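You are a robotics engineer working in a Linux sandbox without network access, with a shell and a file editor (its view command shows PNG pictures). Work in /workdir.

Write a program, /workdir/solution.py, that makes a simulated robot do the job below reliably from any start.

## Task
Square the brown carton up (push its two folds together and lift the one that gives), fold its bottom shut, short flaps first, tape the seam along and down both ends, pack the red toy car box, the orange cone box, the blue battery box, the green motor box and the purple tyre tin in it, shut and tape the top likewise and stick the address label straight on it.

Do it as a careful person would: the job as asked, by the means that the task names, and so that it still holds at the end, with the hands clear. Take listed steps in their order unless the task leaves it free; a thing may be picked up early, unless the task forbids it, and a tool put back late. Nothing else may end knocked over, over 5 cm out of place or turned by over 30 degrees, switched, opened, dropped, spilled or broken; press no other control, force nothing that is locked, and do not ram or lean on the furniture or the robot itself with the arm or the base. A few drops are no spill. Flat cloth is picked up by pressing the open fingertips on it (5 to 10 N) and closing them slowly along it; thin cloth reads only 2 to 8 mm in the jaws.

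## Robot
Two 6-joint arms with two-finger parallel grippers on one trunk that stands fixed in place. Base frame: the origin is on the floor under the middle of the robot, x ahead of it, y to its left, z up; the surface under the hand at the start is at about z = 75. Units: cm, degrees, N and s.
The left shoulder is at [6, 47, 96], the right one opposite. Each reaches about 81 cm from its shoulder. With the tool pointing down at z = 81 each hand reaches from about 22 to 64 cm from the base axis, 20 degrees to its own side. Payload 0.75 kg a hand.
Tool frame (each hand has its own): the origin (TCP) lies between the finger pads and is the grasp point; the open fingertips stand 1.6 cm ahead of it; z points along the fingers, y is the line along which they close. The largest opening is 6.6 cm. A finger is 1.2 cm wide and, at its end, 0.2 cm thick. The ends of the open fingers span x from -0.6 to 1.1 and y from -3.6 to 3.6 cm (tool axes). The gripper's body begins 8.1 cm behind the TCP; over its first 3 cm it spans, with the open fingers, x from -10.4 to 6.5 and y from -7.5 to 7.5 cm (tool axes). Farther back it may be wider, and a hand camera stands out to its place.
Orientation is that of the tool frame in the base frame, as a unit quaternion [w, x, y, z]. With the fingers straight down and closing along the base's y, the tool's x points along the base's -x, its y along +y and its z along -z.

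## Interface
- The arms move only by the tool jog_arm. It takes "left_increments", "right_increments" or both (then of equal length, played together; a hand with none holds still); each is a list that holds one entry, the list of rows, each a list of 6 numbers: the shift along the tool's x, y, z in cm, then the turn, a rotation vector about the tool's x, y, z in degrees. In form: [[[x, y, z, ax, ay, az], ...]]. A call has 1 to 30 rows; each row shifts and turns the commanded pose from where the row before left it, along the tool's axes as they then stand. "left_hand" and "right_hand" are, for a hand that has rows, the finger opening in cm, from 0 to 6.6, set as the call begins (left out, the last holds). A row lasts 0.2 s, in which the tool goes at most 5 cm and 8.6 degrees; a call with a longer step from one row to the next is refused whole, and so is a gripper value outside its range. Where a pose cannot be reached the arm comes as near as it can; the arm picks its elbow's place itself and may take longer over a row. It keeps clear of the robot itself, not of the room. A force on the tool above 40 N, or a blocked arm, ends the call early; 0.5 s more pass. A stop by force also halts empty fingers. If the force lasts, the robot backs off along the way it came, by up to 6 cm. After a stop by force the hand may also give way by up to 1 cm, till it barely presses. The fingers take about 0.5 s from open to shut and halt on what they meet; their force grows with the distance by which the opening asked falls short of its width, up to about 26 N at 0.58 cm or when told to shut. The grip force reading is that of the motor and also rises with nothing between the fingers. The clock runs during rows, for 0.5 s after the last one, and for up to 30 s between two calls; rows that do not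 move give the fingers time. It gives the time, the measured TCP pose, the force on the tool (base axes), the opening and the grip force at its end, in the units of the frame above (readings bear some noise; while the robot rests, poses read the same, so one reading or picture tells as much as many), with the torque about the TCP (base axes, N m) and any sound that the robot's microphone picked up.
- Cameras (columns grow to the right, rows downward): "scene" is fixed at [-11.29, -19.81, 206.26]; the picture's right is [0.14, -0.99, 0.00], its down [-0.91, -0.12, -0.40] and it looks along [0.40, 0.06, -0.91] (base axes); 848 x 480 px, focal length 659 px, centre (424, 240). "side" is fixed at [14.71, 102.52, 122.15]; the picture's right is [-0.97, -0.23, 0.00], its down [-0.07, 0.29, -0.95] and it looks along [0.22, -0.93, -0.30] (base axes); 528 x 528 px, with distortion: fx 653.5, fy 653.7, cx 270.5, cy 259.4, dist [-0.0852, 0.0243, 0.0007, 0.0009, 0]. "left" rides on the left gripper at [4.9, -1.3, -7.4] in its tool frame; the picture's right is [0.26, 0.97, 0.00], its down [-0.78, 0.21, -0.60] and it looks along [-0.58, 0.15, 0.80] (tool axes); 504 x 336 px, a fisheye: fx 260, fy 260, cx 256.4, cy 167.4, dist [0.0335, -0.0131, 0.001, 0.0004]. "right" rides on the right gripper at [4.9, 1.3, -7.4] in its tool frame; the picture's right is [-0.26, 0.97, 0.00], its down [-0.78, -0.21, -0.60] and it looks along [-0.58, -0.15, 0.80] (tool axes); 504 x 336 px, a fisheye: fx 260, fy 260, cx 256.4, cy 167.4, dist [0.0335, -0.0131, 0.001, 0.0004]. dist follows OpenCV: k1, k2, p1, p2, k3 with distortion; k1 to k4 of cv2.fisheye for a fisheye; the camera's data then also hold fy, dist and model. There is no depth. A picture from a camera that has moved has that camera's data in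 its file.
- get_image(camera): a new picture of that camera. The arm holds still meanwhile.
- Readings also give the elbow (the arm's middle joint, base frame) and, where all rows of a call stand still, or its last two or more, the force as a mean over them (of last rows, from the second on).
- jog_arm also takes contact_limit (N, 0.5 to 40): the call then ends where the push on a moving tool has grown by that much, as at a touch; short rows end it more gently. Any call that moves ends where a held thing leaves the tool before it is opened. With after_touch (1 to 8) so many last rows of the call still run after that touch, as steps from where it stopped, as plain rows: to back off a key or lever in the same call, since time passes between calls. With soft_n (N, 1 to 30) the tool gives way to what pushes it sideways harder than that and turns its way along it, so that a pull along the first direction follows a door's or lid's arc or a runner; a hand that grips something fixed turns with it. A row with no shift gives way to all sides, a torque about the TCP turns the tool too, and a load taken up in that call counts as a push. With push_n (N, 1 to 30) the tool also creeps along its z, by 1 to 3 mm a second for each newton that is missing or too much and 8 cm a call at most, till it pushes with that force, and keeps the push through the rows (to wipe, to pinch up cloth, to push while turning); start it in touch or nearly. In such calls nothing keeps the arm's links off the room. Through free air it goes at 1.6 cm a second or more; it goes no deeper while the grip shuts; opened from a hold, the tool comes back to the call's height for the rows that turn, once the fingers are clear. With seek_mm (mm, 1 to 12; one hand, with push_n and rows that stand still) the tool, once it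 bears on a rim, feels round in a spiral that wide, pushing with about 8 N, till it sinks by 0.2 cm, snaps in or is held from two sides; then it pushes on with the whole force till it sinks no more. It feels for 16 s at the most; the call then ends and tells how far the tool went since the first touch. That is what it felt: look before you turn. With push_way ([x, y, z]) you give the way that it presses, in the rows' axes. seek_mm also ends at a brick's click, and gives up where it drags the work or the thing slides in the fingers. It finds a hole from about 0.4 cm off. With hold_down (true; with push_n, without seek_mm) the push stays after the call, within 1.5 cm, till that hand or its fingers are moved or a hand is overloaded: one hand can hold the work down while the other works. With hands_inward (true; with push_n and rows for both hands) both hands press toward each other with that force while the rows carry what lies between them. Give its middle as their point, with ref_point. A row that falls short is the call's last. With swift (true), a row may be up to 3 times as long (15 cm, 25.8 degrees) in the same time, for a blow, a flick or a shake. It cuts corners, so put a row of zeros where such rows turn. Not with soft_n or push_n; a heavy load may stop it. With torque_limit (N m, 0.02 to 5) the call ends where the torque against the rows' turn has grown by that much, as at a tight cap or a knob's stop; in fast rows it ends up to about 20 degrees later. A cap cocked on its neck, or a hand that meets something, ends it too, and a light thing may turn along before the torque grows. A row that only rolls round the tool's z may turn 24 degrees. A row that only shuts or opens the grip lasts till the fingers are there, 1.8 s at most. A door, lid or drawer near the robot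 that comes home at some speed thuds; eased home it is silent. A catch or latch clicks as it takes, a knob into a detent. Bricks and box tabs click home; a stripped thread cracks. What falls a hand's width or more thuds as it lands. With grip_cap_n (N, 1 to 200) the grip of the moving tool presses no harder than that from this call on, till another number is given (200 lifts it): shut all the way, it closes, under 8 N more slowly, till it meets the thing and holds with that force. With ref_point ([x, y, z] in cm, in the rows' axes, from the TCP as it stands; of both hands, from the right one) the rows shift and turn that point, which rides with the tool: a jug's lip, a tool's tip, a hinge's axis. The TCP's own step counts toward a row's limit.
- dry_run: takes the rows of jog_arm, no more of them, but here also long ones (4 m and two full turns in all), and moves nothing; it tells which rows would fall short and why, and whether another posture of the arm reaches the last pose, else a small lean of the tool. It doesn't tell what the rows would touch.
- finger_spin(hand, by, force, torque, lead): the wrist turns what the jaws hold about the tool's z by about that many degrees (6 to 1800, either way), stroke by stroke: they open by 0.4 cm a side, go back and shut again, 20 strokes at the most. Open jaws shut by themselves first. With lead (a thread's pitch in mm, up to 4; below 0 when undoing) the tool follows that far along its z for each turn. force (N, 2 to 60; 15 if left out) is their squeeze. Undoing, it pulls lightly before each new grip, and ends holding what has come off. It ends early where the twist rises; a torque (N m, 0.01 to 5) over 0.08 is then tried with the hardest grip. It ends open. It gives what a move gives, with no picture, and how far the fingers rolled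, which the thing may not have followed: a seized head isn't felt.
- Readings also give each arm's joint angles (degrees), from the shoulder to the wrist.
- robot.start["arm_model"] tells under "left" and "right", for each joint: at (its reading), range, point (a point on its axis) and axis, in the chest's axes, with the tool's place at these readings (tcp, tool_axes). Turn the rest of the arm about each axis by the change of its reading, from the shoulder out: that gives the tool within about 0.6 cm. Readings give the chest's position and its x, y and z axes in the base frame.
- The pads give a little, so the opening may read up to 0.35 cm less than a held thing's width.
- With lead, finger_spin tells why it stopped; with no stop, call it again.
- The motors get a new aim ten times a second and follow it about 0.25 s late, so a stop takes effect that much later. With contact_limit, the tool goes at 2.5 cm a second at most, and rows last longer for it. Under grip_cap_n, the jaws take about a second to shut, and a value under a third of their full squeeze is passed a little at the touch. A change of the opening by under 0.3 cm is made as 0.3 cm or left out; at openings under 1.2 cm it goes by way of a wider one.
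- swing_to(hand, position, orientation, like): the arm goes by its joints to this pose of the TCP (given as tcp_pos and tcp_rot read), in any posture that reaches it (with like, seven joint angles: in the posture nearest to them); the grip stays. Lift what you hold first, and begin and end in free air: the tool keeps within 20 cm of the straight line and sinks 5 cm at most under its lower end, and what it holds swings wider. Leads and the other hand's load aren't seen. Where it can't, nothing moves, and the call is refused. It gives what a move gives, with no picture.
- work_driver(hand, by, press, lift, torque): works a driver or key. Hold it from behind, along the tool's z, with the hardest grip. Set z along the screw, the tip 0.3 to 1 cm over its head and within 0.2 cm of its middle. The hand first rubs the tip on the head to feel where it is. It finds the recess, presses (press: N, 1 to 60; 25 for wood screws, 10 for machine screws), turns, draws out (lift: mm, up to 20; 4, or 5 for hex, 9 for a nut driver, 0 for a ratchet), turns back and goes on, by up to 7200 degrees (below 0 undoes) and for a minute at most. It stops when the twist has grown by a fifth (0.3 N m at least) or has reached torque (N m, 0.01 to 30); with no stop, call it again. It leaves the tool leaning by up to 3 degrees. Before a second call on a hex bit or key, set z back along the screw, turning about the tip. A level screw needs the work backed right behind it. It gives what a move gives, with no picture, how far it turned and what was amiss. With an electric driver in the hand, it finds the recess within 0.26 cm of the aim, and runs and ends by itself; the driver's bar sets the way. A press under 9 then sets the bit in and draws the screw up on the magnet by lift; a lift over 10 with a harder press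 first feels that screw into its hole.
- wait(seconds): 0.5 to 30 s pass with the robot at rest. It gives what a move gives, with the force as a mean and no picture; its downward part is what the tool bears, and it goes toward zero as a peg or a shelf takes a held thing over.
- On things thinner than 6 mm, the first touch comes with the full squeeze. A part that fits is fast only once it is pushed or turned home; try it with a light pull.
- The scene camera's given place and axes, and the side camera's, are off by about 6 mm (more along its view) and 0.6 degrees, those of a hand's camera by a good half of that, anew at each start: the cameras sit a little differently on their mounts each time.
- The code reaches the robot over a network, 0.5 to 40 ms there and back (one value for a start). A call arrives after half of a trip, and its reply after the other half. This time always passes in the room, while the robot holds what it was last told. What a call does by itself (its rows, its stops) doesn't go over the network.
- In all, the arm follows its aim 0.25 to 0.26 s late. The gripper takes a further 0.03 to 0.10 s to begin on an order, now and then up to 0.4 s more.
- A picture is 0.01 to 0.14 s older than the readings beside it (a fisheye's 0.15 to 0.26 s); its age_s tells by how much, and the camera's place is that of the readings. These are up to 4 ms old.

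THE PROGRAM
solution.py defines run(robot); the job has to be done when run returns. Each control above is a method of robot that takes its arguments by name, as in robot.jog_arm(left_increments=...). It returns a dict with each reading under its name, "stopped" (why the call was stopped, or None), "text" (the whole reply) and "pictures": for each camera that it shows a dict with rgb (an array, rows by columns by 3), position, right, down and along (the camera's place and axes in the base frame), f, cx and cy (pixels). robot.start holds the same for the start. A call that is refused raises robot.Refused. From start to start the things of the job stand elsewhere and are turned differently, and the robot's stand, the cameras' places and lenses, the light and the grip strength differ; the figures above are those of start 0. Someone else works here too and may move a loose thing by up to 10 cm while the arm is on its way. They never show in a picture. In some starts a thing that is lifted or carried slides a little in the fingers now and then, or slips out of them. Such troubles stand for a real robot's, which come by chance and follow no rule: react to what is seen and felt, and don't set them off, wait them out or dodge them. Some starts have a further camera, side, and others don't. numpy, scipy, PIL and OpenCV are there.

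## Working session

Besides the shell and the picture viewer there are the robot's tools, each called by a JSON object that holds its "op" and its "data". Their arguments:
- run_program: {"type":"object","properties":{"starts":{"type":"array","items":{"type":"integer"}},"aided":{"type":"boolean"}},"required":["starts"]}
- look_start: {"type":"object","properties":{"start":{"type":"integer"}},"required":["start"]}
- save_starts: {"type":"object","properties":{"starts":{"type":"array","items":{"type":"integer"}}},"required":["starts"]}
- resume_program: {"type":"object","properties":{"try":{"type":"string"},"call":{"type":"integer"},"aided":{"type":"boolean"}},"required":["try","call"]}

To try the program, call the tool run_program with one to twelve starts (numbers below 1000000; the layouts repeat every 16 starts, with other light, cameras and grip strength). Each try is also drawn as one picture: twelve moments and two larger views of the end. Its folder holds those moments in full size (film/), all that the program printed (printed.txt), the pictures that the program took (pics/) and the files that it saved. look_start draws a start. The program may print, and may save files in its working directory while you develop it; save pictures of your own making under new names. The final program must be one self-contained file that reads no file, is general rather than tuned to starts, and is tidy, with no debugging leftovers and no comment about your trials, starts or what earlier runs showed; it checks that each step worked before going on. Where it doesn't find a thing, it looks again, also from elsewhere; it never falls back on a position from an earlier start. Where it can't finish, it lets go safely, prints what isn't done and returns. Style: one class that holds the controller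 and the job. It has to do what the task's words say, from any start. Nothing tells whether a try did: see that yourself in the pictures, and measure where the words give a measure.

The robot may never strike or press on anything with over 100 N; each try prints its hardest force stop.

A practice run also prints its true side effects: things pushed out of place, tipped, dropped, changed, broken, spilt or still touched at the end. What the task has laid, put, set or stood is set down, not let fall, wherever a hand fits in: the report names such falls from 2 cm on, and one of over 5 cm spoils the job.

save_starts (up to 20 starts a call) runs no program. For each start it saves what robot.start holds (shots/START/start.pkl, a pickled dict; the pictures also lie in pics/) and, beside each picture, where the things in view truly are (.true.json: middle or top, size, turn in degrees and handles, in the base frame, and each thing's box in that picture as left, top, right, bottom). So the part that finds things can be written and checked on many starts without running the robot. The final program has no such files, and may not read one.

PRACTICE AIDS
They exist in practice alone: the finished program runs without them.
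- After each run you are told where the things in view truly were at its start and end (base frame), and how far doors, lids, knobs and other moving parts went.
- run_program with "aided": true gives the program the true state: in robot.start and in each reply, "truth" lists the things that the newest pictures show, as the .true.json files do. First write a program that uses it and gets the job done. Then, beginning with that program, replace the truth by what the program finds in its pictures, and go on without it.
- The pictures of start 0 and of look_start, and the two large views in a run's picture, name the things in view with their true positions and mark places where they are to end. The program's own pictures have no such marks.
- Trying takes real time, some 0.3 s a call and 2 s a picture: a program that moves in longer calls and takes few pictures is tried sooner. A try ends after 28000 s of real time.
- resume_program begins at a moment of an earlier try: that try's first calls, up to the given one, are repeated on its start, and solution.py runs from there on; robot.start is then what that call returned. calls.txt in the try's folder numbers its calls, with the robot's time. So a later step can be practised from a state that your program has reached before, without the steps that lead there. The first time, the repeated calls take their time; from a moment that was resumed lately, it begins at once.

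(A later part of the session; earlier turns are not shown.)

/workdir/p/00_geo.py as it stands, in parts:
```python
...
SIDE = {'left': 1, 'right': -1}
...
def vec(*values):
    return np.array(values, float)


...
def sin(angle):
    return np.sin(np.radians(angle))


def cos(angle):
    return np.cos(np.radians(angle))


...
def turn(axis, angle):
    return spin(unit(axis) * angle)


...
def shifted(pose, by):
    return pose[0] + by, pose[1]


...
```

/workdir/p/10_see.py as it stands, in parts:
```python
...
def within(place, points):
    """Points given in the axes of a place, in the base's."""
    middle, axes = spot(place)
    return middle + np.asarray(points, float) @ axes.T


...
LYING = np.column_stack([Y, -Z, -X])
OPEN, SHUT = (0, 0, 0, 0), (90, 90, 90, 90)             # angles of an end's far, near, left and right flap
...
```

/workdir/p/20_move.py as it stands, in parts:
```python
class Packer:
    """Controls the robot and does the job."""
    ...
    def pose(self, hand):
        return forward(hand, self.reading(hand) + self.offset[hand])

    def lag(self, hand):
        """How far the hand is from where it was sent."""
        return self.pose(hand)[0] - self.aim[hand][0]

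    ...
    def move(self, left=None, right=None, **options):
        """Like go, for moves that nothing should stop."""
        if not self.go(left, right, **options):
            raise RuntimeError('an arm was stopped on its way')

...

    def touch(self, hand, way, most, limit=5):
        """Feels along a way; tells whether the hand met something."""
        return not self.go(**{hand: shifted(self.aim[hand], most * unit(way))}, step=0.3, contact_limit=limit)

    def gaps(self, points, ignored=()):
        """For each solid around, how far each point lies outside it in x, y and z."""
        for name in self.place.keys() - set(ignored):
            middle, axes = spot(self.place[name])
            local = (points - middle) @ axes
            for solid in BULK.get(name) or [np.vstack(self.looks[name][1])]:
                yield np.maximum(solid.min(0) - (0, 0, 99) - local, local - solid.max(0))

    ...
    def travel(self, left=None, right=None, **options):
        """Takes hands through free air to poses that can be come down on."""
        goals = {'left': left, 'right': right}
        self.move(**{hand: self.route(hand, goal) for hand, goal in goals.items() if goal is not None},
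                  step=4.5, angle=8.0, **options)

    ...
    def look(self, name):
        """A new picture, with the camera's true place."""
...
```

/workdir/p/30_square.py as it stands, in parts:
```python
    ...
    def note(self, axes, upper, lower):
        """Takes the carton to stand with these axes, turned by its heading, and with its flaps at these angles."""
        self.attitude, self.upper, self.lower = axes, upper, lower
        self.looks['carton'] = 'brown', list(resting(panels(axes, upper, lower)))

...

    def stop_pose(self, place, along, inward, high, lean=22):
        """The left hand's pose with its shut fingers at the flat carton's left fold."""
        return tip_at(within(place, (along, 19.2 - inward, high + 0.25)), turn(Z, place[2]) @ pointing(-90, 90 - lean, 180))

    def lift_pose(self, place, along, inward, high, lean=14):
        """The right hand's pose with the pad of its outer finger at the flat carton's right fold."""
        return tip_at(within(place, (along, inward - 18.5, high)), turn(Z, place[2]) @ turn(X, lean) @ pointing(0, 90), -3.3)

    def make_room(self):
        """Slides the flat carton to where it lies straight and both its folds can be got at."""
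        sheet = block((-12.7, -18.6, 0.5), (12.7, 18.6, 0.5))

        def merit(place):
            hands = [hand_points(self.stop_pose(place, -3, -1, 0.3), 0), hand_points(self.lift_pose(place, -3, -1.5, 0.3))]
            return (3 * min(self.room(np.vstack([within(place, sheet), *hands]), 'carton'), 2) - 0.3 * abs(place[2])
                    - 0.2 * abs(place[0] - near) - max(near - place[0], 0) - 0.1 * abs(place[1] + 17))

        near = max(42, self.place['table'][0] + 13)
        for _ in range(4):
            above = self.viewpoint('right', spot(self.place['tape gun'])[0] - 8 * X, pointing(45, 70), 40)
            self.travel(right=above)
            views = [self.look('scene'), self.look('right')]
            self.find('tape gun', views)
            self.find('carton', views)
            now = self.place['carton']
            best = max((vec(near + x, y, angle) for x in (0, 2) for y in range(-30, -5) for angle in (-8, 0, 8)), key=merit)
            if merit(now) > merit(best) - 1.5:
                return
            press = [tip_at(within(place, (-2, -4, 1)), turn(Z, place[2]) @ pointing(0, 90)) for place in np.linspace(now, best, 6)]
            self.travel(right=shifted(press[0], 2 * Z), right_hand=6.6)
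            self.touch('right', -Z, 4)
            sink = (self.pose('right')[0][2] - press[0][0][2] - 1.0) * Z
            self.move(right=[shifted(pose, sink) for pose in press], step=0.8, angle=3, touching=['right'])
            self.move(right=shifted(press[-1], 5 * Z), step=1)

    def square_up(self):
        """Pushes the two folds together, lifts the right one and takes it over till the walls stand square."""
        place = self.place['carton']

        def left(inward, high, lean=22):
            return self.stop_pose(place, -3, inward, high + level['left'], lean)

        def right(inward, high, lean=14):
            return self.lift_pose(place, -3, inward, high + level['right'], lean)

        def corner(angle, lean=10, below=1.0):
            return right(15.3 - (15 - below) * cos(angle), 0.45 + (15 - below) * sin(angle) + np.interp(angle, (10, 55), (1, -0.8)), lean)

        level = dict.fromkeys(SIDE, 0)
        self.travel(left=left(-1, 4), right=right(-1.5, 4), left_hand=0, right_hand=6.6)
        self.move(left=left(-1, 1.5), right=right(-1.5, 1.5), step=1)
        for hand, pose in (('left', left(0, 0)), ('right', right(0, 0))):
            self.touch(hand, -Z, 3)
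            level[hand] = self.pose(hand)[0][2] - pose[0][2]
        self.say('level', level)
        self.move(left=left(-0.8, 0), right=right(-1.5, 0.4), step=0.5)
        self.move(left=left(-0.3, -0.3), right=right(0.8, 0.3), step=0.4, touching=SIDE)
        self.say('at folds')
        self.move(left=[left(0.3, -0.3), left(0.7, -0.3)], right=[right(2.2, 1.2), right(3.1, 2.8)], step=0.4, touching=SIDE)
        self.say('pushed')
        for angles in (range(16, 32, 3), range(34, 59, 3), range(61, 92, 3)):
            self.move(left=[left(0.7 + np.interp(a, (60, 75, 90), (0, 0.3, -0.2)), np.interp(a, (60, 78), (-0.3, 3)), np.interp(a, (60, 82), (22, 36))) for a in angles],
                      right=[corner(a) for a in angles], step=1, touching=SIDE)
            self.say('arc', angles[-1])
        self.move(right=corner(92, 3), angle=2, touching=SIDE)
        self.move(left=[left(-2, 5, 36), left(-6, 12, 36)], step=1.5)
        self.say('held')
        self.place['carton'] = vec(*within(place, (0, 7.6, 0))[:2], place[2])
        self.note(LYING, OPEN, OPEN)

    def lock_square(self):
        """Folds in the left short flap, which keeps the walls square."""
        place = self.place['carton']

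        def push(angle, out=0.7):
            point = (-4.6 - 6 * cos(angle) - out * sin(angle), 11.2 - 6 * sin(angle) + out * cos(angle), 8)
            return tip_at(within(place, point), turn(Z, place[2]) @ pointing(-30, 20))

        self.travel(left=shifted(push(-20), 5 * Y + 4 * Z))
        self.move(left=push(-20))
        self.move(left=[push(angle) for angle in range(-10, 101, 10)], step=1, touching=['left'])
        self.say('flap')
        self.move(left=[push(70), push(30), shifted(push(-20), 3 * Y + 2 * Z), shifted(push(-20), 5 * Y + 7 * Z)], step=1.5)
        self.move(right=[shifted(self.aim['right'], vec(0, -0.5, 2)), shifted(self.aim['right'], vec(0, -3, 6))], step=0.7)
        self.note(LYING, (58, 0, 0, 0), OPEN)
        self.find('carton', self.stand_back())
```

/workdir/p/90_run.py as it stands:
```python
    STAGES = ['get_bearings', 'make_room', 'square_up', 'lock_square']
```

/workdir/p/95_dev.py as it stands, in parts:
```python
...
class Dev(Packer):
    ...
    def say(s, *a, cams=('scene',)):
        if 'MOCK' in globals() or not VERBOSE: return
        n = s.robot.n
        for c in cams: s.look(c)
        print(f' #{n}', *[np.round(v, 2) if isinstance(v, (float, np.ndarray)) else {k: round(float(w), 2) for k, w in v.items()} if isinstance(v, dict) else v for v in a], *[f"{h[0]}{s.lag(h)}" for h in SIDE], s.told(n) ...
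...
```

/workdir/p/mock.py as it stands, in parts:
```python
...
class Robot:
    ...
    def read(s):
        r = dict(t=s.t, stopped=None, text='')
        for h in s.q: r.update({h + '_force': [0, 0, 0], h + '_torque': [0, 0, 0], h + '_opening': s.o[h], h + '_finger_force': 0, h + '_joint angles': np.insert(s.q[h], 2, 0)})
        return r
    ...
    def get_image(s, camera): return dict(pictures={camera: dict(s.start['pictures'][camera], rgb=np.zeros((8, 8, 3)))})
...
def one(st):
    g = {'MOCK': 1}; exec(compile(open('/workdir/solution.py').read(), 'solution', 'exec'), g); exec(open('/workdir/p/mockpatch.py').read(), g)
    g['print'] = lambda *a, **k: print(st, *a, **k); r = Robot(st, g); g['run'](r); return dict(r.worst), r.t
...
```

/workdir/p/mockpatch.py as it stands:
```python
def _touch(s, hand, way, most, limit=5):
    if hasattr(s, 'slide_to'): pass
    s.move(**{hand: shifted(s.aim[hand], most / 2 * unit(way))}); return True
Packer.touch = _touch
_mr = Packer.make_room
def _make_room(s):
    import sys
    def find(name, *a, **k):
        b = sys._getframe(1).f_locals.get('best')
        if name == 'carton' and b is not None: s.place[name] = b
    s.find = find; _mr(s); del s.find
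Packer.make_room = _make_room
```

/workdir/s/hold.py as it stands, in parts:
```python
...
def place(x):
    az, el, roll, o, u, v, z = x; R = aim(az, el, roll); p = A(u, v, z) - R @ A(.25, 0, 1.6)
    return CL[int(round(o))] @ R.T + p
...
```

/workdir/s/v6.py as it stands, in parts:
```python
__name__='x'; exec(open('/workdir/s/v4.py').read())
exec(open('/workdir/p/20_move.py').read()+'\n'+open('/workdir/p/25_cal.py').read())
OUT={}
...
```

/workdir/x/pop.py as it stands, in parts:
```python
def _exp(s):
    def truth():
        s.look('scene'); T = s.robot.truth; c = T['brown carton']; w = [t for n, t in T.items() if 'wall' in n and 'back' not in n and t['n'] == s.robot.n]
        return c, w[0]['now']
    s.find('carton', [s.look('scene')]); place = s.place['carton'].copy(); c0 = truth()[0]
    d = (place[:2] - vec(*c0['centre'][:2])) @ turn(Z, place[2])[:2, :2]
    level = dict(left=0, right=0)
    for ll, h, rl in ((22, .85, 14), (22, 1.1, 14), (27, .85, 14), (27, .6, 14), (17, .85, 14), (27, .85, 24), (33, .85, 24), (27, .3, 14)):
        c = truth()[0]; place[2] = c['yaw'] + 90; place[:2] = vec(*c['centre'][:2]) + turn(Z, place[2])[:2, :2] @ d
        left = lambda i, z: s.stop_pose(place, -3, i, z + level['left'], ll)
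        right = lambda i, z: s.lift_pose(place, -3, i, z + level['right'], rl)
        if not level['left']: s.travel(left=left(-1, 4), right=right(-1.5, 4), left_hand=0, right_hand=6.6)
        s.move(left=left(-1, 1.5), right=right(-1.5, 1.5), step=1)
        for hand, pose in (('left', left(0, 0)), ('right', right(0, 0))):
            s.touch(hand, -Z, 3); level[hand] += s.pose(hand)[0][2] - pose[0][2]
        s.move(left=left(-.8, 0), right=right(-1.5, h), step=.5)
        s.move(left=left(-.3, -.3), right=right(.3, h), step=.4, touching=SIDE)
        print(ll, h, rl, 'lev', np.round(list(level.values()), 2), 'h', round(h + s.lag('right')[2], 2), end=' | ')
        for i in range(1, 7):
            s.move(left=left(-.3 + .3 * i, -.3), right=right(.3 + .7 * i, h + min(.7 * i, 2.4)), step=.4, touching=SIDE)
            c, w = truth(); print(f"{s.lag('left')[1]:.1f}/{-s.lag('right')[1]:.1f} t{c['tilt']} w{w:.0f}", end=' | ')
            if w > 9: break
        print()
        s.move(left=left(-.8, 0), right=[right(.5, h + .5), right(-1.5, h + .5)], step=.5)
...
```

{"op": "resume_program", "data": {"try": "066_start8", "call": 60, "aided": true}}

```text
start 8: the program crashed; ended at 125 s after 3 calls; force stops 0; side effects: none; picture: runs/068_start8/film.png
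truly, at the start (base frame, cm): brown carton middle [37.6, -4.0, 75.2], turned -58.0 degrees; red toy car box middle [27.7, 29.3, 77.2], turned -90.0 degrees; brown carton inside top [33.8, -6.3, 82.8], turned -58.0 degrees; orange cone box middle [35.1, 29.7, 77.0], turned -90.0 degrees; blue battery box middle [42.0, 26.5, 77.2], turned -90.0 degrees; green motor box middle [36.1, 18.5, 76.9], turned -90.0 degrees; purple tyre tin middle [28.1, 18.1, 77.2], turned -90.0 degrees; address label middle [56.8, 17.8, 82.5], turned -97.0 degrees; brown carton left wall middle [35.7, -1.0, 75.8], turned to 2.0 degrees (shut 90.0, open 0.0); brown carton left bottom flap middle [28.5, -5.4, 75.8], turned to 0.0 degrees (shut 90.0, open 0.0); brown carton front bottom flap middle [30.0, -8.6, 75.2], turned to 0.0 degrees (shut 90.0, open 0.0); brown carton left top flap middle [43.0, 3.5, 75.8], turned to 0.0 degrees (shut 90.0, open 0.0); brown carton front top flap middle [45.1, 0.7, 75.2], turned to 0.0 degrees (shut 90.0, open 0.0); grey order tray middle [34.5, 24.5, 75.6], turned -90.0 degrees; brown carton back wall middle [45.4, -16.7, 76.1], turned to 178.0 degrees (shut 90.0, open 0.0); brown carton back bottom flap middle [37.9, -21.4, 76.1], turned to 0.0 degrees (shut 90.0, open 0.0)
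truly, at the end (base frame, cm): brown carton middle [41.1, -2.2, 75.2], turned -87.0 degrees; red toy car box middle [27.7, 29.3, 77.2], turned -90.0 degrees; brown carton inside top [36.6, -2.4, 82.8], turned -87.0 degrees; orange cone box middle [35.1, 29.7, 77.0], turned -90.0 degrees; blue battery box middle [42.0, 26.5, 77.2], turned -90.0 degrees; green motor box middle [36.1, 18.5, 76.9], turned -90.0 degrees; purple tyre tin middle [28.1, 18.1, 77.2], turned -90.0 degrees; address label middle [56.8, 17.8, 82.5], turned -97.0 degrees; red tape gun middle [37.6, -40.7, 77.9], turned -11.0 degrees; grey order tray middle [34.5, 24.5, 75.6], turned -90.0 degrees; brown carton right bottom flap middle [33.6, -21.1, 75.4], turned to -0.0 degrees (shut 90.0, open 0.0); brown carton back bottom flap middle [33.0, -17.6, 76.1], turned to 0.0 degrees (shut 90.0, open 0.0)
truly, parts that move: brown carton left wall turns from 90 (shut) to 0 (open) degrees: 2 at the start, 2 to 2 on the way, 2 at the end; brown carton left bottom flap turns from 90 (shut) to 0 (open) degrees: 0 at the start, 0 to 0 on the way, 0 at the end; brown carton front bottom flap turns from 90 (shut) to 0 (open) degrees: 0 at the start, 0 to 0 on the way, 0 at the end; brown carton left top flap turns from 90 (shut) to 0 (open) degrees: 0 at the start, 0 to 0 on the way, 0 at the end; brown carton front top flap turns from 90 (shut) to 0 (open) degrees: 0 at the start, 0 to 0 on the way, 0 at the end; brown carton back wall turns from 90 (shut) to 0 (open) degrees: 178 at the start, 178 to 178 on the way, 178 at the end; brown carton back bottom flap turns from 90 (shut) to 0 (open) degrees: 0 at the start, 0 to 0 on the way, 0 at the end; brown carton right bottom flap turns from 90 (shut)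 to 0 (open) degrees: -0 at the start, -0 to -0 on the way, -0 at the end
 #62 found carton [42.2 -9.9  3.7] 0.2 C[41.1, -2.2, 75.2] -87.0 t0 
Traceback (most recent call last):
  File "solution.py", line 822, in run
    getattr(d, d.stage)()
    ~~~~~~~~~~~~~~~~~~~^^
  File "solution.py", line 835, in _exp
    s.find('carton', [s.look('scene')]); place = s.place['carton'].copy(); c0 = truth()[0]
                                                                                ~~~~~^^
  File "solution.py", line 834, in truth
    return c, w[0]['now']
              ~^^^
IndexError: list index out of range
```

```bash
cd /workdir; python - <<'E'
s=open('x/pop.py').read()
s=s.replace("""        s.look('scene'); T = s.robot.truth; c = T['brown carton']; w = [t for n, t in T.items() if 'wall' in n and 'back' not in n and t['n'] == s.robot.n]
        return c, w[0]['now']""","""        n0 = s.robot.n
        for cam in ('scene', 'left', 'right'):
            s.robot.get_image(camera=cam); T = s.robot.truth; w = [min(t['now'], 180 - t['now']) for n, t in T.items() if 'wall' in n and t['n'] > n0 and 'now' in t]
            if w and T['brown carton']['n'] > n0: break
        return T['brown carton'], (w + [-1])[0]""")
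open('x/pop.py','w').write(s)
E
p/x pop 066_start8 60
```

```text
(no output)
```

{"op": "resume_program", "data": {"try": "066_start8", "call": 60, "aided": true}}

```text
start 8: the program ran to its end; ended at 274 s after 160 calls; force stops 0; side effects: none; picture: runs/069_start8/film.png
truly, at the start (base frame, cm): brown carton middle [37.6, -4.0, 75.2], turned -58.0 degrees; red toy car box middle [27.7, 29.3, 77.2], turned -90.0 degrees; brown carton inside top [33.8, -6.3, 82.8], turned -58.0 degrees; orange cone box middle [35.1, 29.7, 77.0], turned -90.0 degrees; blue battery box middle [42.0, 26.5, 77.2], turned -90.0 degrees; green motor box middle [36.1, 18.5, 76.9], turned -90.0 degrees; purple tyre tin middle [28.1, 18.1, 77.2], turned -90.0 degrees; address label middle [56.8, 17.8, 82.5], turned -97.0 degrees; brown carton left wall middle [35.7, -1.0, 75.8], turned to 2.0 degrees (shut 90.0, open 0.0); brown carton left bottom flap middle [28.5, -5.4, 75.8], turned to 0.0 degrees (shut 90.0, open 0.0); brown carton front bottom flap middle [30.0, -8.6, 75.2], turned to 0.0 degrees (shut 90.0, open 0.0); brown carton left top flap middle [43.0, 3.5, 75.8], turned to 0.0 degrees (shut 90.0, open 0.0); brown carton front top flap middle [45.1, 0.7, 75.2], turned to 0.0 degrees (shut 90.0, open 0.0); grey order tray middle [34.5, 24.5, 75.6], turned -90.0 degrees; brown carton back wall middle [45.4, -16.7, 76.1], turned to 178.0 degrees (shut 90.0, open 0.0); brown carton back bottom flap middle [37.9, -21.4, 76.1], turned to 0.0 degrees (shut 90.0, open 0.0)
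truly, at the end (base frame, cm): brown carton middle [40.5, -9.0, 75.2], turned -72.0 degrees; red toy car box middle [27.7, 29.3, 77.2], turned -90.0 degrees; brown carton inside top [36.3, -10.4, 82.8], turned -72.0 degrees; orange cone box middle [35.1, 29.7, 77.0], turned -90.0 degrees; blue battery box middle [42.0, 26.5, 77.2], turned -90.0 degrees; green motor box middle [36.1, 18.5, 76.9], turned -90.0 degrees; purple tyre tin middle [28.1, 18.1, 77.2], turned -90.0 degrees; address label middle [56.8, 17.8, 82.5], turned -97.0 degrees; brown carton right wall middle [46.3, -26.6, 75.4], turned to 2.0 degrees (shut 90.0, open 0.0); brown carton back wall middle [45.2, -23.3, 76.1], turned to 178.0 degrees (shut 90.0, open 0.0); brown carton left wall middle [39.4, -5.7, 75.8], turned to 2.0 degrees (shut 90.0, open 0.0); red tape gun middle [36.6, -42.1, 77.9], turned -9.0 degrees; brown carton left bottom flap middle [31.3, -8.4, 75.8], turned to 0.0 degrees (shut 90.0, open 0.0); brown carton back bottom flap middle [36.7, -26.1, 76.1], turned to 0.0 degrees (shut 90.0, open 0.0); brown carton right top flap middle [54.3, -24.0, 75.4], turned to -0.0 degrees (shut 90.0, open 0.0); brown carton back top flap middle [53.6, -20.5, 76.1], turned to 0.0 degrees (shut 90.0, open 0.0)
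truly, parts that move: brown carton left wall turns from 90 (shut) to 0 (open) degrees: 2 at the start, 2 to 2 on the way, 2 at the end; brown carton left bottom flap turns from 90 (shut) to 0 (open) degrees: 0 at the start, 0 to 0 on the way, 0 at the end; brown carton front bottom flap turns from 90 (shut) to 0 (open) degrees: 0 at the start, 0 to 0 on the way, 0 at the end; brown carton left top flap turns from 90 (shut) to 0 (open) degrees: 0 at the start, 0 to 0 on the way, 0 at the end; brown carton front top flap turns from 90 (shut) to 0 (open) degrees: 0 at the start, 0 to 0 on the way, 0 at the end; brown carton back wall turns from 90 (shut) to 0 (open) degrees: 178 at the start, 178 to 178 on the way, 178 at the end; brown carton back bottom flap turns from 90 (shut) to 0 (open) degrees: 0 at the start, 0 to 0 on the way, 0 at the end; brown carton right bottom flap turns from 90 (shut) to 0 (open) degrees: -0 at the start, -0 to 0.4 on the way, 0.4 at the end
 #62 found carton [42.2 -9.9  3.7] 0.2 C[41.1, -2.2, 75.2] -87.0 t0 
22 0.85 14 lev [-0.2  1.2] h 0.91 | 0.0/0.1 t0 w2 | 0.1/0.2 t0 w2 | 0.1/0.1 t0 w2 | 0.1/0.2 t0 w2 | 0.1/0.3 t0 w2 | 0.1/0.2 t0 w2 | 
22 1.1 14 lev [-0.1  0.3] h 1.15 | 0.1/0.0 t0 w2 | 0.2/-0.0 t0 w2 | 0.1/0.0 t0 w2 | 0.2/0.0 t0 w2 | 0.1/0.0 t0 w2 | 0.2/0.0 t0 w2 | 
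27 0.85 14 lev [-0.1  0.8] h 1.44 | 0.1/0.1 t0 w2 | 0.0/-0.0 t0 w2 | 0.1/0.0 t0 w2 | 0.1/0.0 t0 w2 | 0.2/-0.1 t0 w2 | 0.2/-0.1 t0 w2 | 
27 0.6 14 lev [1.4 1. ] h 1.32 | 0.1/0.0 t0 w2 | 0.1/0.0 t0 w2 | 0.1/0.0 t0 w2 | 0.1/0.0 t0 w2 | 0.0/0.1 t0 w2 | 0.1/-0.0 t0 w2 | 
17 0.85 14 lev [-0.1  0.8] h 1.54 | -0.1/-0.2 t0 w2 | -0.2/-0.1 t0 w2 | -0.2/-0.1 t0 w2 | -0.2/-0.1 t0 w2 | -0.2/-0.1 t0 w2 | -0.3/-0.1 t0 w2 | 
27 0.85 24 lev [-0.2  1.9] h 0.99 | -0.1/0.2 t0 w2 | -0.1/0.1 t0 w2 | -0.1/0.1 t0 w2 | -0.0/0.1 t0 w2 | -0.0/-0.0 t0 w2 | 0.0/0.1 t0 w2 | 
33 0.85 24 lev [0.2 1.1] h 0.99 | -0.1/0.2 t0 w2 | -0.0/0.1 t0 w2 | -0.0/0.1 t0 w2 | 0.1/0.0 t0 w2 | -0.0/0.1 t0 w2 | 0.1/-0.0 t0 w2 | 
27 0.3 14 lev [1.8 0.5] h 0.87 | 0.1/0.2 t0 w2 | 0.1/0.3 t0 w2 | 0.1/0.3 t0 w2 | 0.2/0.2 t0 w2 | 0.1/0.2 t0 w2 | 0.1/0.1 t0 w2 | 
== exp #220 t=274
```

```bash
cd /workdir; python - <<'E'
s=open('p/20_move.py').read()
a=s.index('    def touch('); b=s.index('    def gaps(')
s=s[:a]+'''    def touch(self, hand, pose, way=-Z, most=3.0):
        """Feels from a pose along a way till the hand is held back; tells how far from the pose that is."""
        for depth in np.arange(0.6, most, 0.5):
            self.move(**{hand: shifted(pose, depth * way)}, step=0.5, touching=[hand])
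            if -self.lag(hand) @ way > 0.5:
                return (self.pose(hand)[0] - pose[0]) @ way
        raise RuntimeError(f'the {hand} hand feels nothing at {np.round(pose[0])}')

'''+s[b:]
open('p/20_move.py','w').write(s)
s=open('p/30_square.py').read()
s=s.replace("""            self.touch('right', -Z, 4)
            sink = (self.pose('right')[0][2] - press[0][0][2] - 1.0) * Z
""","""            sink = -(self.touch('right', press[0]) + 1.0) * Z
""")
s=s.replace("""            self.touch(hand, -Z, 3)
            level[hand] = self.pose(hand)[0][2] - pose[0][2]
""","""            level[hand] -= self.touch(hand, pose)
""")
open('p/30_square.py','w').write(s)
s=open('x/pop.py').read()
s=s.replace("s.touch(hand, -Z, 3); level[hand] += s.pose(hand)[0][2] - pose[0][2]","level[hand] -= s.touch(hand, pose)")
open('x/pop.py','w').write(s)
s=open('p/mockpatch.py').read()
s=s[s.index('Packer.touch = _touch'):]
s="""def _touch(s, hand, pose, way=-Z, most=3):
    s.move(**{hand: pose}); return 0
"""+s
open('p/mockpatch.py','w').write(s)
E
p/x pop 066_start8 60
```

```text
(no output)
```

{"op": "resume_program", "data": {"try": "066_start8", "call": 60, "aided": true}}

```text
start 8: the program ran to its end; ended at 239 s after 120 calls; force stops 1, the hardest at 40 N; side effects: none; picture: runs/070_start8/film.png
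truly, at the start (base frame, cm): brown carton middle [37.6, -4.0, 75.2], turned -58.0 degrees; red toy car box middle [27.7, 29.3, 77.2], turned -90.0 degrees; brown carton inside top [33.8, -6.3, 82.8], turned -58.0 degrees; orange cone box middle [35.1, 29.7, 77.0], turned -90.0 degrees; blue battery box middle [42.0, 26.5, 77.2], turned -90.0 degrees; green motor box middle [36.1, 18.5, 76.9], turned -90.0 degrees; purple tyre tin middle [28.1, 18.1, 77.2], turned -90.0 degrees; address label middle [56.8, 17.8, 82.5], turned -97.0 degrees; brown carton left wall middle [35.7, -1.0, 75.8], turned to 2.0 degrees (shut 90.0, open 0.0); brown carton left bottom flap middle [28.5, -5.4, 75.8], turned to 0.0 degrees (shut 90.0, open 0.0); brown carton front bottom flap middle [30.0, -8.6, 75.2], turned to 0.0 degrees (shut 90.0, open 0.0); brown carton left top flap middle [43.0, 3.5, 75.8], turned to 0.0 degrees (shut 90.0, open 0.0); brown carton front top flap middle [45.1, 0.7, 75.2], turned to 0.0 degrees (shut 90.0, open 0.0); grey order tray middle [34.5, 24.5, 75.6], turned -90.0 degrees; brown carton back wall middle [45.4, -16.7, 76.1], turned to 178.0 degrees (shut 90.0, open 0.0); brown carton back bottom flap middle [37.9, -21.4, 76.1], turned to 0.0 degrees (shut 90.0, open 0.0)
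truly, at the end (base frame, cm): brown carton middle [38.5, -5.0, 75.2], turned -67.0 degrees; red toy car box middle [27.7, 29.3, 77.2], turned -90.0 degrees; brown carton inside top [34.4, -6.7, 82.9], turned -67.0 degrees; orange cone box middle [35.1, 29.7, 77.0], turned -90.0 degrees; blue battery box middle [42.0, 26.5, 77.2], turned -90.0 degrees; green motor box middle [36.1, 18.5, 76.9], turned -90.0 degrees; purple tyre tin middle [28.3, 17.7, 77.2], turned -91.0 degrees; address label middle [56.8, 17.8, 82.5], turned -97.0 degrees; brown carton right wall middle [45.7, -22.0, 75.4], turned to 2.0 degrees (shut 90.0, open 0.0); brown carton left wall middle [37.1, -1.7, 75.8], turned to 2.0 degrees (shut 90.0, open 0.0); brown carton right bottom flap middle [37.9, -25.3, 75.4], turned to -0.1 degrees (shut 90.0, open 0.0); brown carton back wall middle [44.4, -18.8, 76.1], turned to 178.0 degrees (shut 90.0, open 0.0); brown carton left bottom flap middle [29.3, -5.0, 75.8], turned to 0.0 degrees (shut 90.0, open 0.0); brown carton back bottom flap middle [36.2, -22.2, 76.1], turned to 0.1 degrees (shut 90.0, open 0.0); brown carton right top flap middle [53.6, -18.7, 75.4], turned to -0.0 degrees (shut 90.0, open 0.0); brown carton front bottom flap middle [30.3, -8.4, 75.2], turned to 0.1 degrees (shut 90.0, open 0.0)
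truly, parts that move: brown carton left wall turns from 90 (shut) to 0 (open) degrees: 2 at the start, 2 to 9.8 on the way, 2 at the end; brown carton left bottom flap turns from 90 (shut) to 0 (open) degrees: 0 at the start, 0 to 0 on the way, 0 at the end; brown carton front bottom flap turns from 90 (shut) to 0 (open) degrees: 0 at the start, 0 to 0.1 on the way, 0.1 at the end; brown carton left top flap turns from 90 (shut) to 0 (open) degrees: 0 at the start, 0 to 0 on the way, 0 at the end; brown carton front top flap turns from 90 (shut) to 0 (open) degrees: 0 at the start, 0 to 0 on the way, 0 at the end; brown carton back wall turns from 90 (shut) to 0 (open) degrees: 178 at the start, 170.2 to 178 on the way, 178 at the end; brown carton back bottom flap turns from 90 (shut) to 0 (open) degrees: 0 at the start, 0 to 0.1 on the way, 0.1 at the end; brown carton right bottom flap turns from 90 (shut) to 0 (open) degrees: -0 at the start, -0.1 to -0 on the way, -0.1 at the end
 #62 found carton [42.2 -9.9  3.7] 0.2 C[41.1, -2.2, 75.2] -87.0 t0 
22 0.85 14 lev [-0.2 -0. ] h 0.88 | 0.5/0.1 t0 w2 | 0.2/0.1 t0 w2 | 0.1/0.1 t0 w2 | 0.1/-0.0 t0 w2 | 0.0/0.0 t0 w2 | 0.1/0.1 t0 w2 | 
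22 1.1 14 lev [-0.2 -0.1] h 1.13 | 0.3/-0.0 t0 w2 | 0.1/-0.0 t0 w2 | 0.1/-0.1 t0 w2 | 0.0/-0.0 t0 w2 | 0.0/-0.1 t0 w2 | 0.0/0.0 t0 w2 | 
27 0.85 14 lev [-0.1 -0.1] h 0.91 | 0.1/0.7 t1 w2 | 0.3/1.4 t2 w3 | 0.5/1.9 t0 w10 | 
27 0.6 14 lev [-0.1 -0.1] h 0.96 | 0.1/0.6 t1 w2 | 0.4/1.3 t1 w4 | 0.6/1.8 t0 w10 | 
17 0.85 14 lev [-0.2 -0. ] h 0.96 | 0.3/0.6 t1 w2 | 0.5/1.3 t2 w2 | 0.8/1.8 t0 w9 | 
27 0.85 24 lev [-0.2 -0. ] h 0.94 | -0.0/0.1 t0 w2 | -0.0/0.1 t0 w2 | -0.0/0.1 t0 w2 | 0.0/-0.0 t0 w2 | -0.0/0.0 t0 w2 | -0.0/0.0 t0 w2 | 
33 0.85 24 lev [ 0.1 -0. ] h 0.9 | 0.2/0.7 t0 w2 | 0.3/1.2 t2 w2 | 0.5/1.9 t3 w2 | 0.6/2.7 t3 w2 |    STOP 180 stopped in row 2 (left hand): the force on the tool passed i
FAIL exp 180 an arm was stopped on its way
```

```bash
cd /workdir; python - <<'E'
s=open('p/30_square.py').read()
a=s.index('    def square_up('); b=s.index('    def lock_square(')
s=s[:a]+'''    def square_up(self):
        """Pushes the two folds together, lifts the right one and takes it over till the walls stand square."""
        for height in (0.8, 0.65, 0.95, 0.5, 0.8):
            self.make_room()
            if self.raise_fold(self.place['carton'], height):
                return
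        raise RuntimeError('the carton does not open')

    def raise_fold(self, place, height):
        """One go at it, with the right fingertip so high against its fold; tells whether the carton gave."""
        def left(inward, high, lean=26):
            return self.stop_pose(place, -3, inward, high + level['left'], lean)

        def right(inward, high, lean=14):
            return self.lift_pose(place, -3, inward, high + level['right'], lean)

        def follow(*angles):
            squeeze = np.interp(angles, (2, 10, 25, 45, 70, 90), (0.5, 2.1, 2.1, 1.2, 0.7, 0.3))
            self.move(left=[left(np.interp(a, (2, 10, 45, 90), (-0.3, 0.6, 0.3, -0.5)), np.interp(a, (60, 78), (-0.3, 3)),
                                 np.interp(a, (60, 82), (26, 36))) for a in angles],
                      right=[right(first + 15 * (1 - cos(a)) + more, height - 0.5 + 15 * sin(a) - np.interp(a, (25, 60), (0, 1.3)),
                                   np.interp(a, (30, 90), (14, 4))) for a, more in zip(angles, squeeze)],
                      step=0.7, touching=SIDE)

        def apart():
            return np.linalg.norm(self.tip('left') - self.tip('right', -3.3))

        level = dict.fromkeys(SIDE, 0)
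        self.travel(left=left(-1, 4), right=right(-1.5, 4), left_hand=0, right_hand=6.6)
        self.move(left=left(-1, 1.5), right=right(-1.5, 1.5), step=1)
        level['left'], level['right'] = -self.touch('left', left(-1, 0)), -self.touch('right', right(-1.5, 0))
        self.move(left=left(-0.8, 0), right=right(-1.5, height), step=0.5)
        self.move(left=left(-0.3, -0.3), right=right(-0.6, height), step=0.4, touching=SIDE)
        first = self.touch('right', right(-0.6, height), turn(Z, place[2]) @ Y, 3.5, needed=False) - 0.6
        flat = apart()
        self.say('at folds', level, first, flat)
        if first < 2:
            follow(*range(4, 17, 2))
            self.say('pushed', apart() - flat)
            follow(*range(19, 38, 3))
            self.say('pushed', apart() - flat)
        if first >= 2 or not 0.8 < flat - apart() < 4.5 or self.lag('right') @ Y > -0.4:
            self.move(left=[left(-0.8, 0)] * 2 + [left(-1, 5)], right=[right(1, 2), right(-1.5, 2), right(-1.5, 5)], step=0.7)
            return False
        follow(*range(40, 62, 3))
        self.say('arc')
        follow(*range(64, 92, 3))
        self.say('arc')
        self.move(left=[left(-2, 5, 36), left(-6, 12, 36)], step=1.5)
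        self.say('held')
        self.place['carton'] = vec(*within(place, (0, 7.6 + first, 0))[:2], place[2])
        self.note(LYING, OPEN, OPEN)
        return True

'''+s[b:]
s=s.replace("def stop_pose(self, place, along, inward, high, lean=22)","def stop_pose(self, place, along, inward, high, lean=26)")
open('p/30_square.py','w').write(s)
s=open('p/20_move.py').read()
s=s.replace("def touch(self, hand, pose, way=-Z, most=3.0):","def touch(self, hand, pose, way=-Z, most=3.0, needed=True):")
s=s.replace("""        raise RuntimeError(f'the {hand} hand feels nothing at {np.round(pose[0])}')
""","""        if needed:
            raise RuntimeError(f'the {hand} hand feels nothing at {np.round(pose[0])}')
        return most
""")
s=s.replace('''    def lag(self, hand):''','''    def tip(self, hand, across=0.0):
        """Where the fingertips' middle is, or a spot so far along the jaws' line."""
        point, axes = self.pose(hand)
        return point + axes @ vec(0.25, across, 1.6)

    def lag(self, hand):''')
open('p/20_move.py','w').write(s)
open('p/90_run.py','w').write("    STAGES = ['get_bearings', 'square_up', 'lock_square']\n")
s=open('p/mockpatch.py').read()
s=s.replace("def _touch(s, hand, pose, way=-Z, most=3):","def _touch(s, hand, pose, way=-Z, most=3, needed=True):")
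s+='''
_lag = Packer.lag
def _lag2(s, hand):
    import sys
    return vec(0, -1, 0) if sys._getframe(1).f_code.co_name == 'raise_fold' else _lag(s, hand)
Packer.lag = _lag2
_tip = Packer.tip
def _tip2(s, hand, across=0.0):
    import sys
    p = _tip(s, hand, across)
    return p - 2 * Y if sys._getframe(1).f_code.co_name == 'apart' and hand == 'right' and p[2] > 80 else p
Packer.tip = _tip2
'''
open('p/mockpatch.py','w').write(s)
E
p/b; python p/mock.py
```

```text
park           lim=((19.0,r,4,12),11) arms=((5.5,12),9) room=((13.6,l,12,tabl),7) speed=((-7.2,r,12),11)
square_up      lim=((13.4,l,1,750),15) arms=((15.5,750),0) room=((-0.3,r,2,tape),2) speed=((-10.0,r,718),1)
lock_square    lim=((5.4,l,5,798),11) arms=((9.2,796),1) room=((0.4,l,796,plat),11) speed=((-10.1,l,801),0)
time 76
```

{"op": "run_program", "data": {"starts": [2,15], "aided": true}}

```text
start 2: the program ran to its end; ended at 184 s after 104 calls; force stops 0; side effects: none; picture: runs/071_start2/film.png
truly, at the start (base frame, cm): brown carton middle [37.9, -3.6, 75.2], turned -80.0 degrees; red toy car box middle [27.7, 29.3, 77.2], turned -90.0 degrees; brown carton inside top [33.5, -4.4, 82.8], turned -80.0 degrees; orange cone box middle [35.1, 29.7, 77.0], turned -90.0 degrees; blue battery box middle [42.0, 26.5, 77.2], turned -90.0 degrees; green motor box middle [36.1, 18.5, 76.9], turned -90.0 degrees; purple tyre tin middle [28.1, 18.1, 77.2], turned -90.0 degrees; address label middle [53.8, 16.8, 82.5], turned -90.0 degrees; grey order tray middle [34.5, 24.5, 75.6], turned -90.0 degrees; brown carton left bottom flap middle [29.0, -1.6, 75.8], turned to 0.0 degrees (shut 90.0, open 0.0); brown carton front bottom flap middle [29.2, -5.1, 75.2], turned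 to 0.0 degrees (shut 90.0, open 0.0); brown carton left wall middle [37.3, -0.2, 75.8], turned to 2.0 degrees (shut 90.0, open 0.0); label feeder middle [56.4, 16.8, 78.7], turned -90.0 degrees; brown carton left top flap middle [45.7, 1.3, 75.8], turned to 0.0 degrees (shut 90.0, open 0.0); brown carton front top flap middle [46.7, -2.1, 75.2], turned to 0.0 degrees (shut 90.0, open 0.0); brown carton back bottom flap middle [31.7, -19.9, 76.1], turned to 0.0 degrees (shut 90.0, open 0.0)
truly, at the end (base frame, cm): brown carton middle [44.3, 0.3, 75.5], turned -98.0 degrees; red toy car box middle [27.7, 29.4, 77.2], turned -90.0 degrees; brown carton inside top [40.1, 0.8, 83.3], turned -98.0 degrees; orange cone box middle [35.1, 29.8, 77.0], turned -90.0 degrees; blue battery box middle [42.0, 26.6, 77.2], turned -90.0 degrees; green motor box middle [36.1, 18.6, 76.9], turned -90.0 degrees; purple tyre tin middle [28.1, 18.2, 77.2], turned -90.0 degrees; address label middle [53.8, 16.8, 82.5], turned -90.0 degrees; red tape gun middle [41.8, -38.5, 77.9], turned 7.0 degrees; grey order tray middle [34.5, 24.6, 75.6], turned -90.0 degrees; brown carton right wall middle [42.6, -13.5, 82.6], turned to 68.6 degrees (shut 90.0, open 0.0); brown carton right bottom flap middle [34.2, -12.4, 82.8], turned to 0.0 degrees (shut 90.0, open 0.0); brown carton right top flap middle [51.0, -14.7, 82.3], turned to -0.0 degrees (shut 90.0, open 0.0); brown carton left bottom flap middle [37.3, 8.5, 82.5], turned to 19.7 degrees (shut 90.0, open 0.0); brown carton left wall middle [45.7, 8.6, 82.7], turned to 68.6 degrees (shut 90.0, open 0.0); brown carton back wall middle [44.0, -5.2, 89.8], turned to 111.4 degrees (shut 90.0, open 0.0)
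truly, parts that move: brown carton left bottom flap turns from 90 (shut) to 0 (open) degrees: 0 at the start, 0 to 19.7 on the way, 19.7 at the end; brown carton front bottom flap turns from 90 (shut) to 0 (open) degrees: 0 at the start, 0 to 0.3 on the way, 0.3 at the end; brown carton left wall turns from 90 (shut) to 0 (open) degrees: 2 at the start, 2 to 92.4 on the way, 68.6 at the end; brown carton left top flap turns from 90 (shut) to 0 (open) degrees: 0 at the start, 0 to 2.7 on the way, 2.7 at the end; brown carton front top flap turns from 90 (shut) to 0 (open) degrees: 0 at the start, 0 to 0 on the way, 0 at the end; brown carton back bottom flap turns from 90 (shut) to 0 (open) degrees: 0 at the start, 0 to 0 on the way, 0 at the end; brown carton right bottom flap turns from 90 (shut) to 0 (open) degrees: -0 at the start, -0 to -0 on the way, 0 at the end; brown carton back wall turns from 90 (shut) to 0 (open) degrees: 178 at the start, 87.4 to 178 on the way, 111.4 at the end
== get_bearings #40 t=81
 #44 found tape gun [ 45.3 -37.3   5.9] 0.2 
 #44 found carton [ 39.6 -11.5   8.9] 0.2 C[37.9, -3.6, 75.2] -80.0 t0 rw=2
 #52 found tape gun [ 45.3 -37.3   5.8] 0.0 
 #52 found carton [42.3 -9.5  0.3] 3.4 C[41.7, -1.6, 75.2] -89.0 t0 rw=2
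 #64 at folds {'left': 0.04, 'right': 0.02} 2.9 35.57 l[ 0.3 -0.1  0.3] r[ 0.6 -0.2  0.4] C[41.6, -1.3, 75.3] -88.0 t0 lw=2 rw=2
 #70 found tape gun [ 45.4 -37.5   5.6] 0.2 
 #70 found carton [42.2 -9.3  0.4] 0.2 C[41.7, -1.3, 75.2] -89.0 t0 lw=2 rw=2
 #80 at folds {'left': 0.06, 'right': 0.02} 0.62 37.52 l[0.4 0.1 0.3] r[ 0.6 -0.9  0.1] C[41.6, -0.8, 75.3] -88.0 t0 lw=2 rw=2
 #82 pushed -0.18 l[0.7 1.1 0.3] r[ 0.8 -2.2 -0.6] C[42.4, -0.8, 75.2] -89.0 t0 lw=14 rw=14
 #84 pushed -1.65 l[0.7 0.9 0.3] r[ 1.1 -1.7  0.4] C[42.5, -0.9, 75.3] -89.0 t0 lw=37 rw=37
 #86 arc l[0.6 0.6 0.1] r[ 1.1 -1.   1.3] C[42.5, -0.8, 75.3] -88.0 t1 lw=61 rw=61
 #88 arc l[ 0.3  0.5 -0.4] r[ 0.9 -0.4  1.5] C[42.4, -0.6, 75.2] -89.0 t0 lt=3 lw=90 rw=90
 #90 held l[ 0.1 -0.1 -0.2] r[ 0.8 -0.3  1.5] C[42.4, -0.6, 75.2] -89.0 t0 lt=3 lw=90 rw=90
== square_up #91 t=155
 #94 flap l[-0.3 -0.3  0. ] r[ 0.8 -0.1  1.5] C[44.0, -1.5, 75.2] -98.0 t0 lb=19 lw=92 rw=92
 #104 found carton [44.5 -5.  -8.6] 4.5 C[44.3, 0.3, 75.5] -98.0 t2 lb=20 lw=69 rw=69
== lock_square #104 t=184

start 15: the program ran to its end; ended at 169 s after 90 calls; force stops 0; side effects: none; picture: runs/071_start15/film.png
truly, at the start (base frame, cm): brown carton middle [43.4, -22.5, 75.2], turned -112.0 degrees; red toy car box middle [44.9, 7.0, 77.2], turned 96.0 degrees; brown carton inside top [39.2, -20.9, 82.8], turned -112.0 degrees; orange cone box middle [37.6, 5.8, 77.0], turned 96.0 degrees; blue battery box middle [30.4, 8.2, 77.2], turned 96.0 degrees; green motor box middle [35.3, 16.8, 76.9], turned 96.0 degrees; purple tyre tin middle [43.3, 18.1, 77.2], turned 96.0 degrees; address label middle [57.7, 2.5, 82.5], turned -87.0 degrees; brown carton left bottom flap middle [36.8, -16.1, 75.8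], turned to 0.0 degrees (shut 90.0, open 0.0); brown carton front bottom flap middle [35.1, -19.2, 75.2], turned to 0.0 degrees (shut 90.0, open 0.0); brown carton left wall middle [44.7, -19.3, 75.8], turned to 2.0 degrees (shut 90.0, open 0.0); grey order tray middle [37.6, 11.0, 75.6], turned 96.0 degrees; brown carton back bottom flap middle [29.6, -33.2, 76.1], turned to 0.0 degrees (shut 90.0, open 0.0); brown carton left top flap middle [52.6, -22.4, 75.8], turned to 0.0 degrees (shut 90.0, open 0.0); brown carton back wall middle [37.8, -36.5, 76.1], turned to 178.0 degrees (shut 90.0, open 0.0); brown carton front top flap middle [51.6, -25.8, 75.2], turned to 0.0 degrees (shut 90.0, open 0.0)
truly, at the end (base frame, cm): brown carton middle [43.7, -16.1, 75.3], turned -94.0 degrees; red toy car box middle [44.9, 7.0, 77.2], turned 96.0 degrees; brown carton inside top [39.4, -15.8, 83.1], turned -94.0 degrees; orange cone box middle [37.6, 5.8, 77.0], turned 96.0 degrees; blue battery box middle [30.4, 8.2, 77.2], turned 96.0 degrees; green motor box middle [35.3, 16.8, 76.9], turned 96.0 degrees; purple tyre tin middle [43.3, 18.1, 77.2], turned 96.0 degrees; address label middle [57.7, 2.5, 82.5], turned -87.0 degrees; grey order tray middle [37.6, 11.0, 75.6], turned 96.0 degrees; brown carton left wall middle [44.5, -5.9, 83.0], turned to 83.1 degrees (shut 90.0, open 0.0); red tape gun middle [49.5, -53.7, 77.9], turned -4.0 degrees; brown carton right wall middle [43.1, -28.2, 82.9], turned to 83.1 degrees (shut 90.0, open 0.0); brown carton left bottom flap middle [36.8, -7.8, 82.8], turned to 39.3 degrees (shut 90.0, open 0.0); brown carton right bottom flap middle [34.6, -27.6, 83.0], turned to 0.1 degrees (shut 90.0, open 0.0); brown carton right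 top flap middle [51.5, -28.7, 82.8], turned to -0.0 degrees (shut 90.0, open 0.0); brown carton left top flap middle [53.0, -6.4, 82.9], turned to 0.0 degrees (shut 90.0, open 0.0)
truly, parts that move: brown carton left bottom flap turns from 90 (shut) to 0 (open) degrees: 0 at the start, 0 to 81.6 on the way, 39.3 at the end; brown carton front bottom flap turns from 90 (shut) to 0 (open) degrees: 0 at the start, 0 to 0.1 on the way, 0.1 at the end; brown carton left wall turns from 90 (shut) to 0 (open) degrees: 2 at the start, 2 to 91.2 on the way, 83.1 at the end; brown carton back bottom flap turns from 90 (shut) to 0 (open) degrees: 0 at the start, 0 to 0 on the way, 0 at the end; brown carton left top flap turns from 90 (shut) to 0 (open) degrees: 0 at the start, 0 to 0 on the way, 0 at the end; brown carton back wall turns from 90 (shut) to 0 (open) degrees: 178 at the start, 88.8 to 178 on the way, 96.9 at the end; brown carton front top flap turns from 90 (shut) to 0 (open) degrees: 0 at the start, 0 to 0 on the way, 0 at the end; brown carton right bottom flap turns from 90 (shut) to 0 (open) degrees: -0 at the start, -0 to 0.1 on the way, 0.1 at the end
== get_bearings #45 t=91
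 #49 found tape gun [ 52.8 -53.2  -6.4] 0.1 
 #49 found carton [ 40.  -29.6 -21.4] 0.2 C[43.4, -22.5, 75.2] -112.0 t0 rw=2
 #57 found tape gun [ 52.7 -53.2  -6.4] 0.1 
 #57 found carton [ 42.4 -26.    0.1] 4.4 C[43.0, -18.4, 75.2] -90.0 t0 rw=2
 #67 at folds {'left': 0.03, 'right': -0.09} 0.62 37.37 l[-0.  -0.   0.3] r[ 0.3 -0.9  0.1] C[42.5, -17.9, 75.3] -89.0 t0 lw=2 rw=2
 #69 pushed -0.33 l[0.7 0.9 0.2] r[ 0.6 -2.   0.2] C[43.1, -17.9, 75.2] -90.0 t0 lw=17 rw=17
 #71 pushed -1.8 l[0.7 0.7 0.3] r[ 0.7 -1.5  0.5] C[43.1, -17.9, 75.3] -90.0 t0 lw=38 rw=38
 #73 arc l[0.7 0.5 0.1] r[ 0.8 -1.4  1. ] C[43.1, -17.9, 75.3] -89.0 t1 lw=59 rw=59
 #75 arc l[ 0.2  0.6 -1. ] r[ 0.8 -0.3  1.4] C[42.7, -17.3, 75.2] -87.0 t0 lw=90 rw=90
 #77 held l[-0.1  0.  -0.6] r[ 0.7 -0.1  1.3] C[42.7, -17.3, 75.2] -87.0 t0 lw=90 rw=90
== square_up #78 t=143
 #81 flap l[-0.6 -0.4  0.2] r[0.8 0.  1.4] C[43.7, -17.7, 75.2] -92.0 t0 lb=82 lw=91 rw=91
 #90 found carton [ 43.  -17.5  -3.4] 0.6 C[43.7, -16.1, 75.3] -94.0 t1 lb=39 lw=83 rw=83
== lock_square #90 t=169
```

```bash
cd /workdir; cat > x/over.py <<'E'

def _exp(s):
    base = s.aim['right']; K = turn(Z, s.place['carton'][2])
    P = lambda a, up=0: shifted(base, K @ vec(0, -15 * cos(a), 15 * (sin(a) - 1) + up))
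    s.move(left=shifted(s.aim['left'], vec(0, 6, 5)))
    now = 90
    for top in (105, 118, 130):
        s.move(right=[P(a) for a in range(now + 2, top + 1, 2)], step=.7, touching=['right']); s.say('over', top)
        back = top - 28
        s.move(right=[P(a) for a in range(top, back - 1, -2)], step=.7, touching=['right']); s.say('back', back)
        s.move(right=[P(back - 3, 1.5), P(back - 8, 5)], step=.7); s.say('free')
        c = s.robot.truth.get('brown carton left wall', {}).get('now', 70); now = int(c)
        s.move(right=[P(now - 4, 3), P(now - 4, 0), P(now)], step=.7, touching=['right'])
Packer.exp = _exp; Packer.STAGES = ['get_bearings', 'square_up', 'exp']
E
p/x over 071_start15 78
```

```text
(no output)
```

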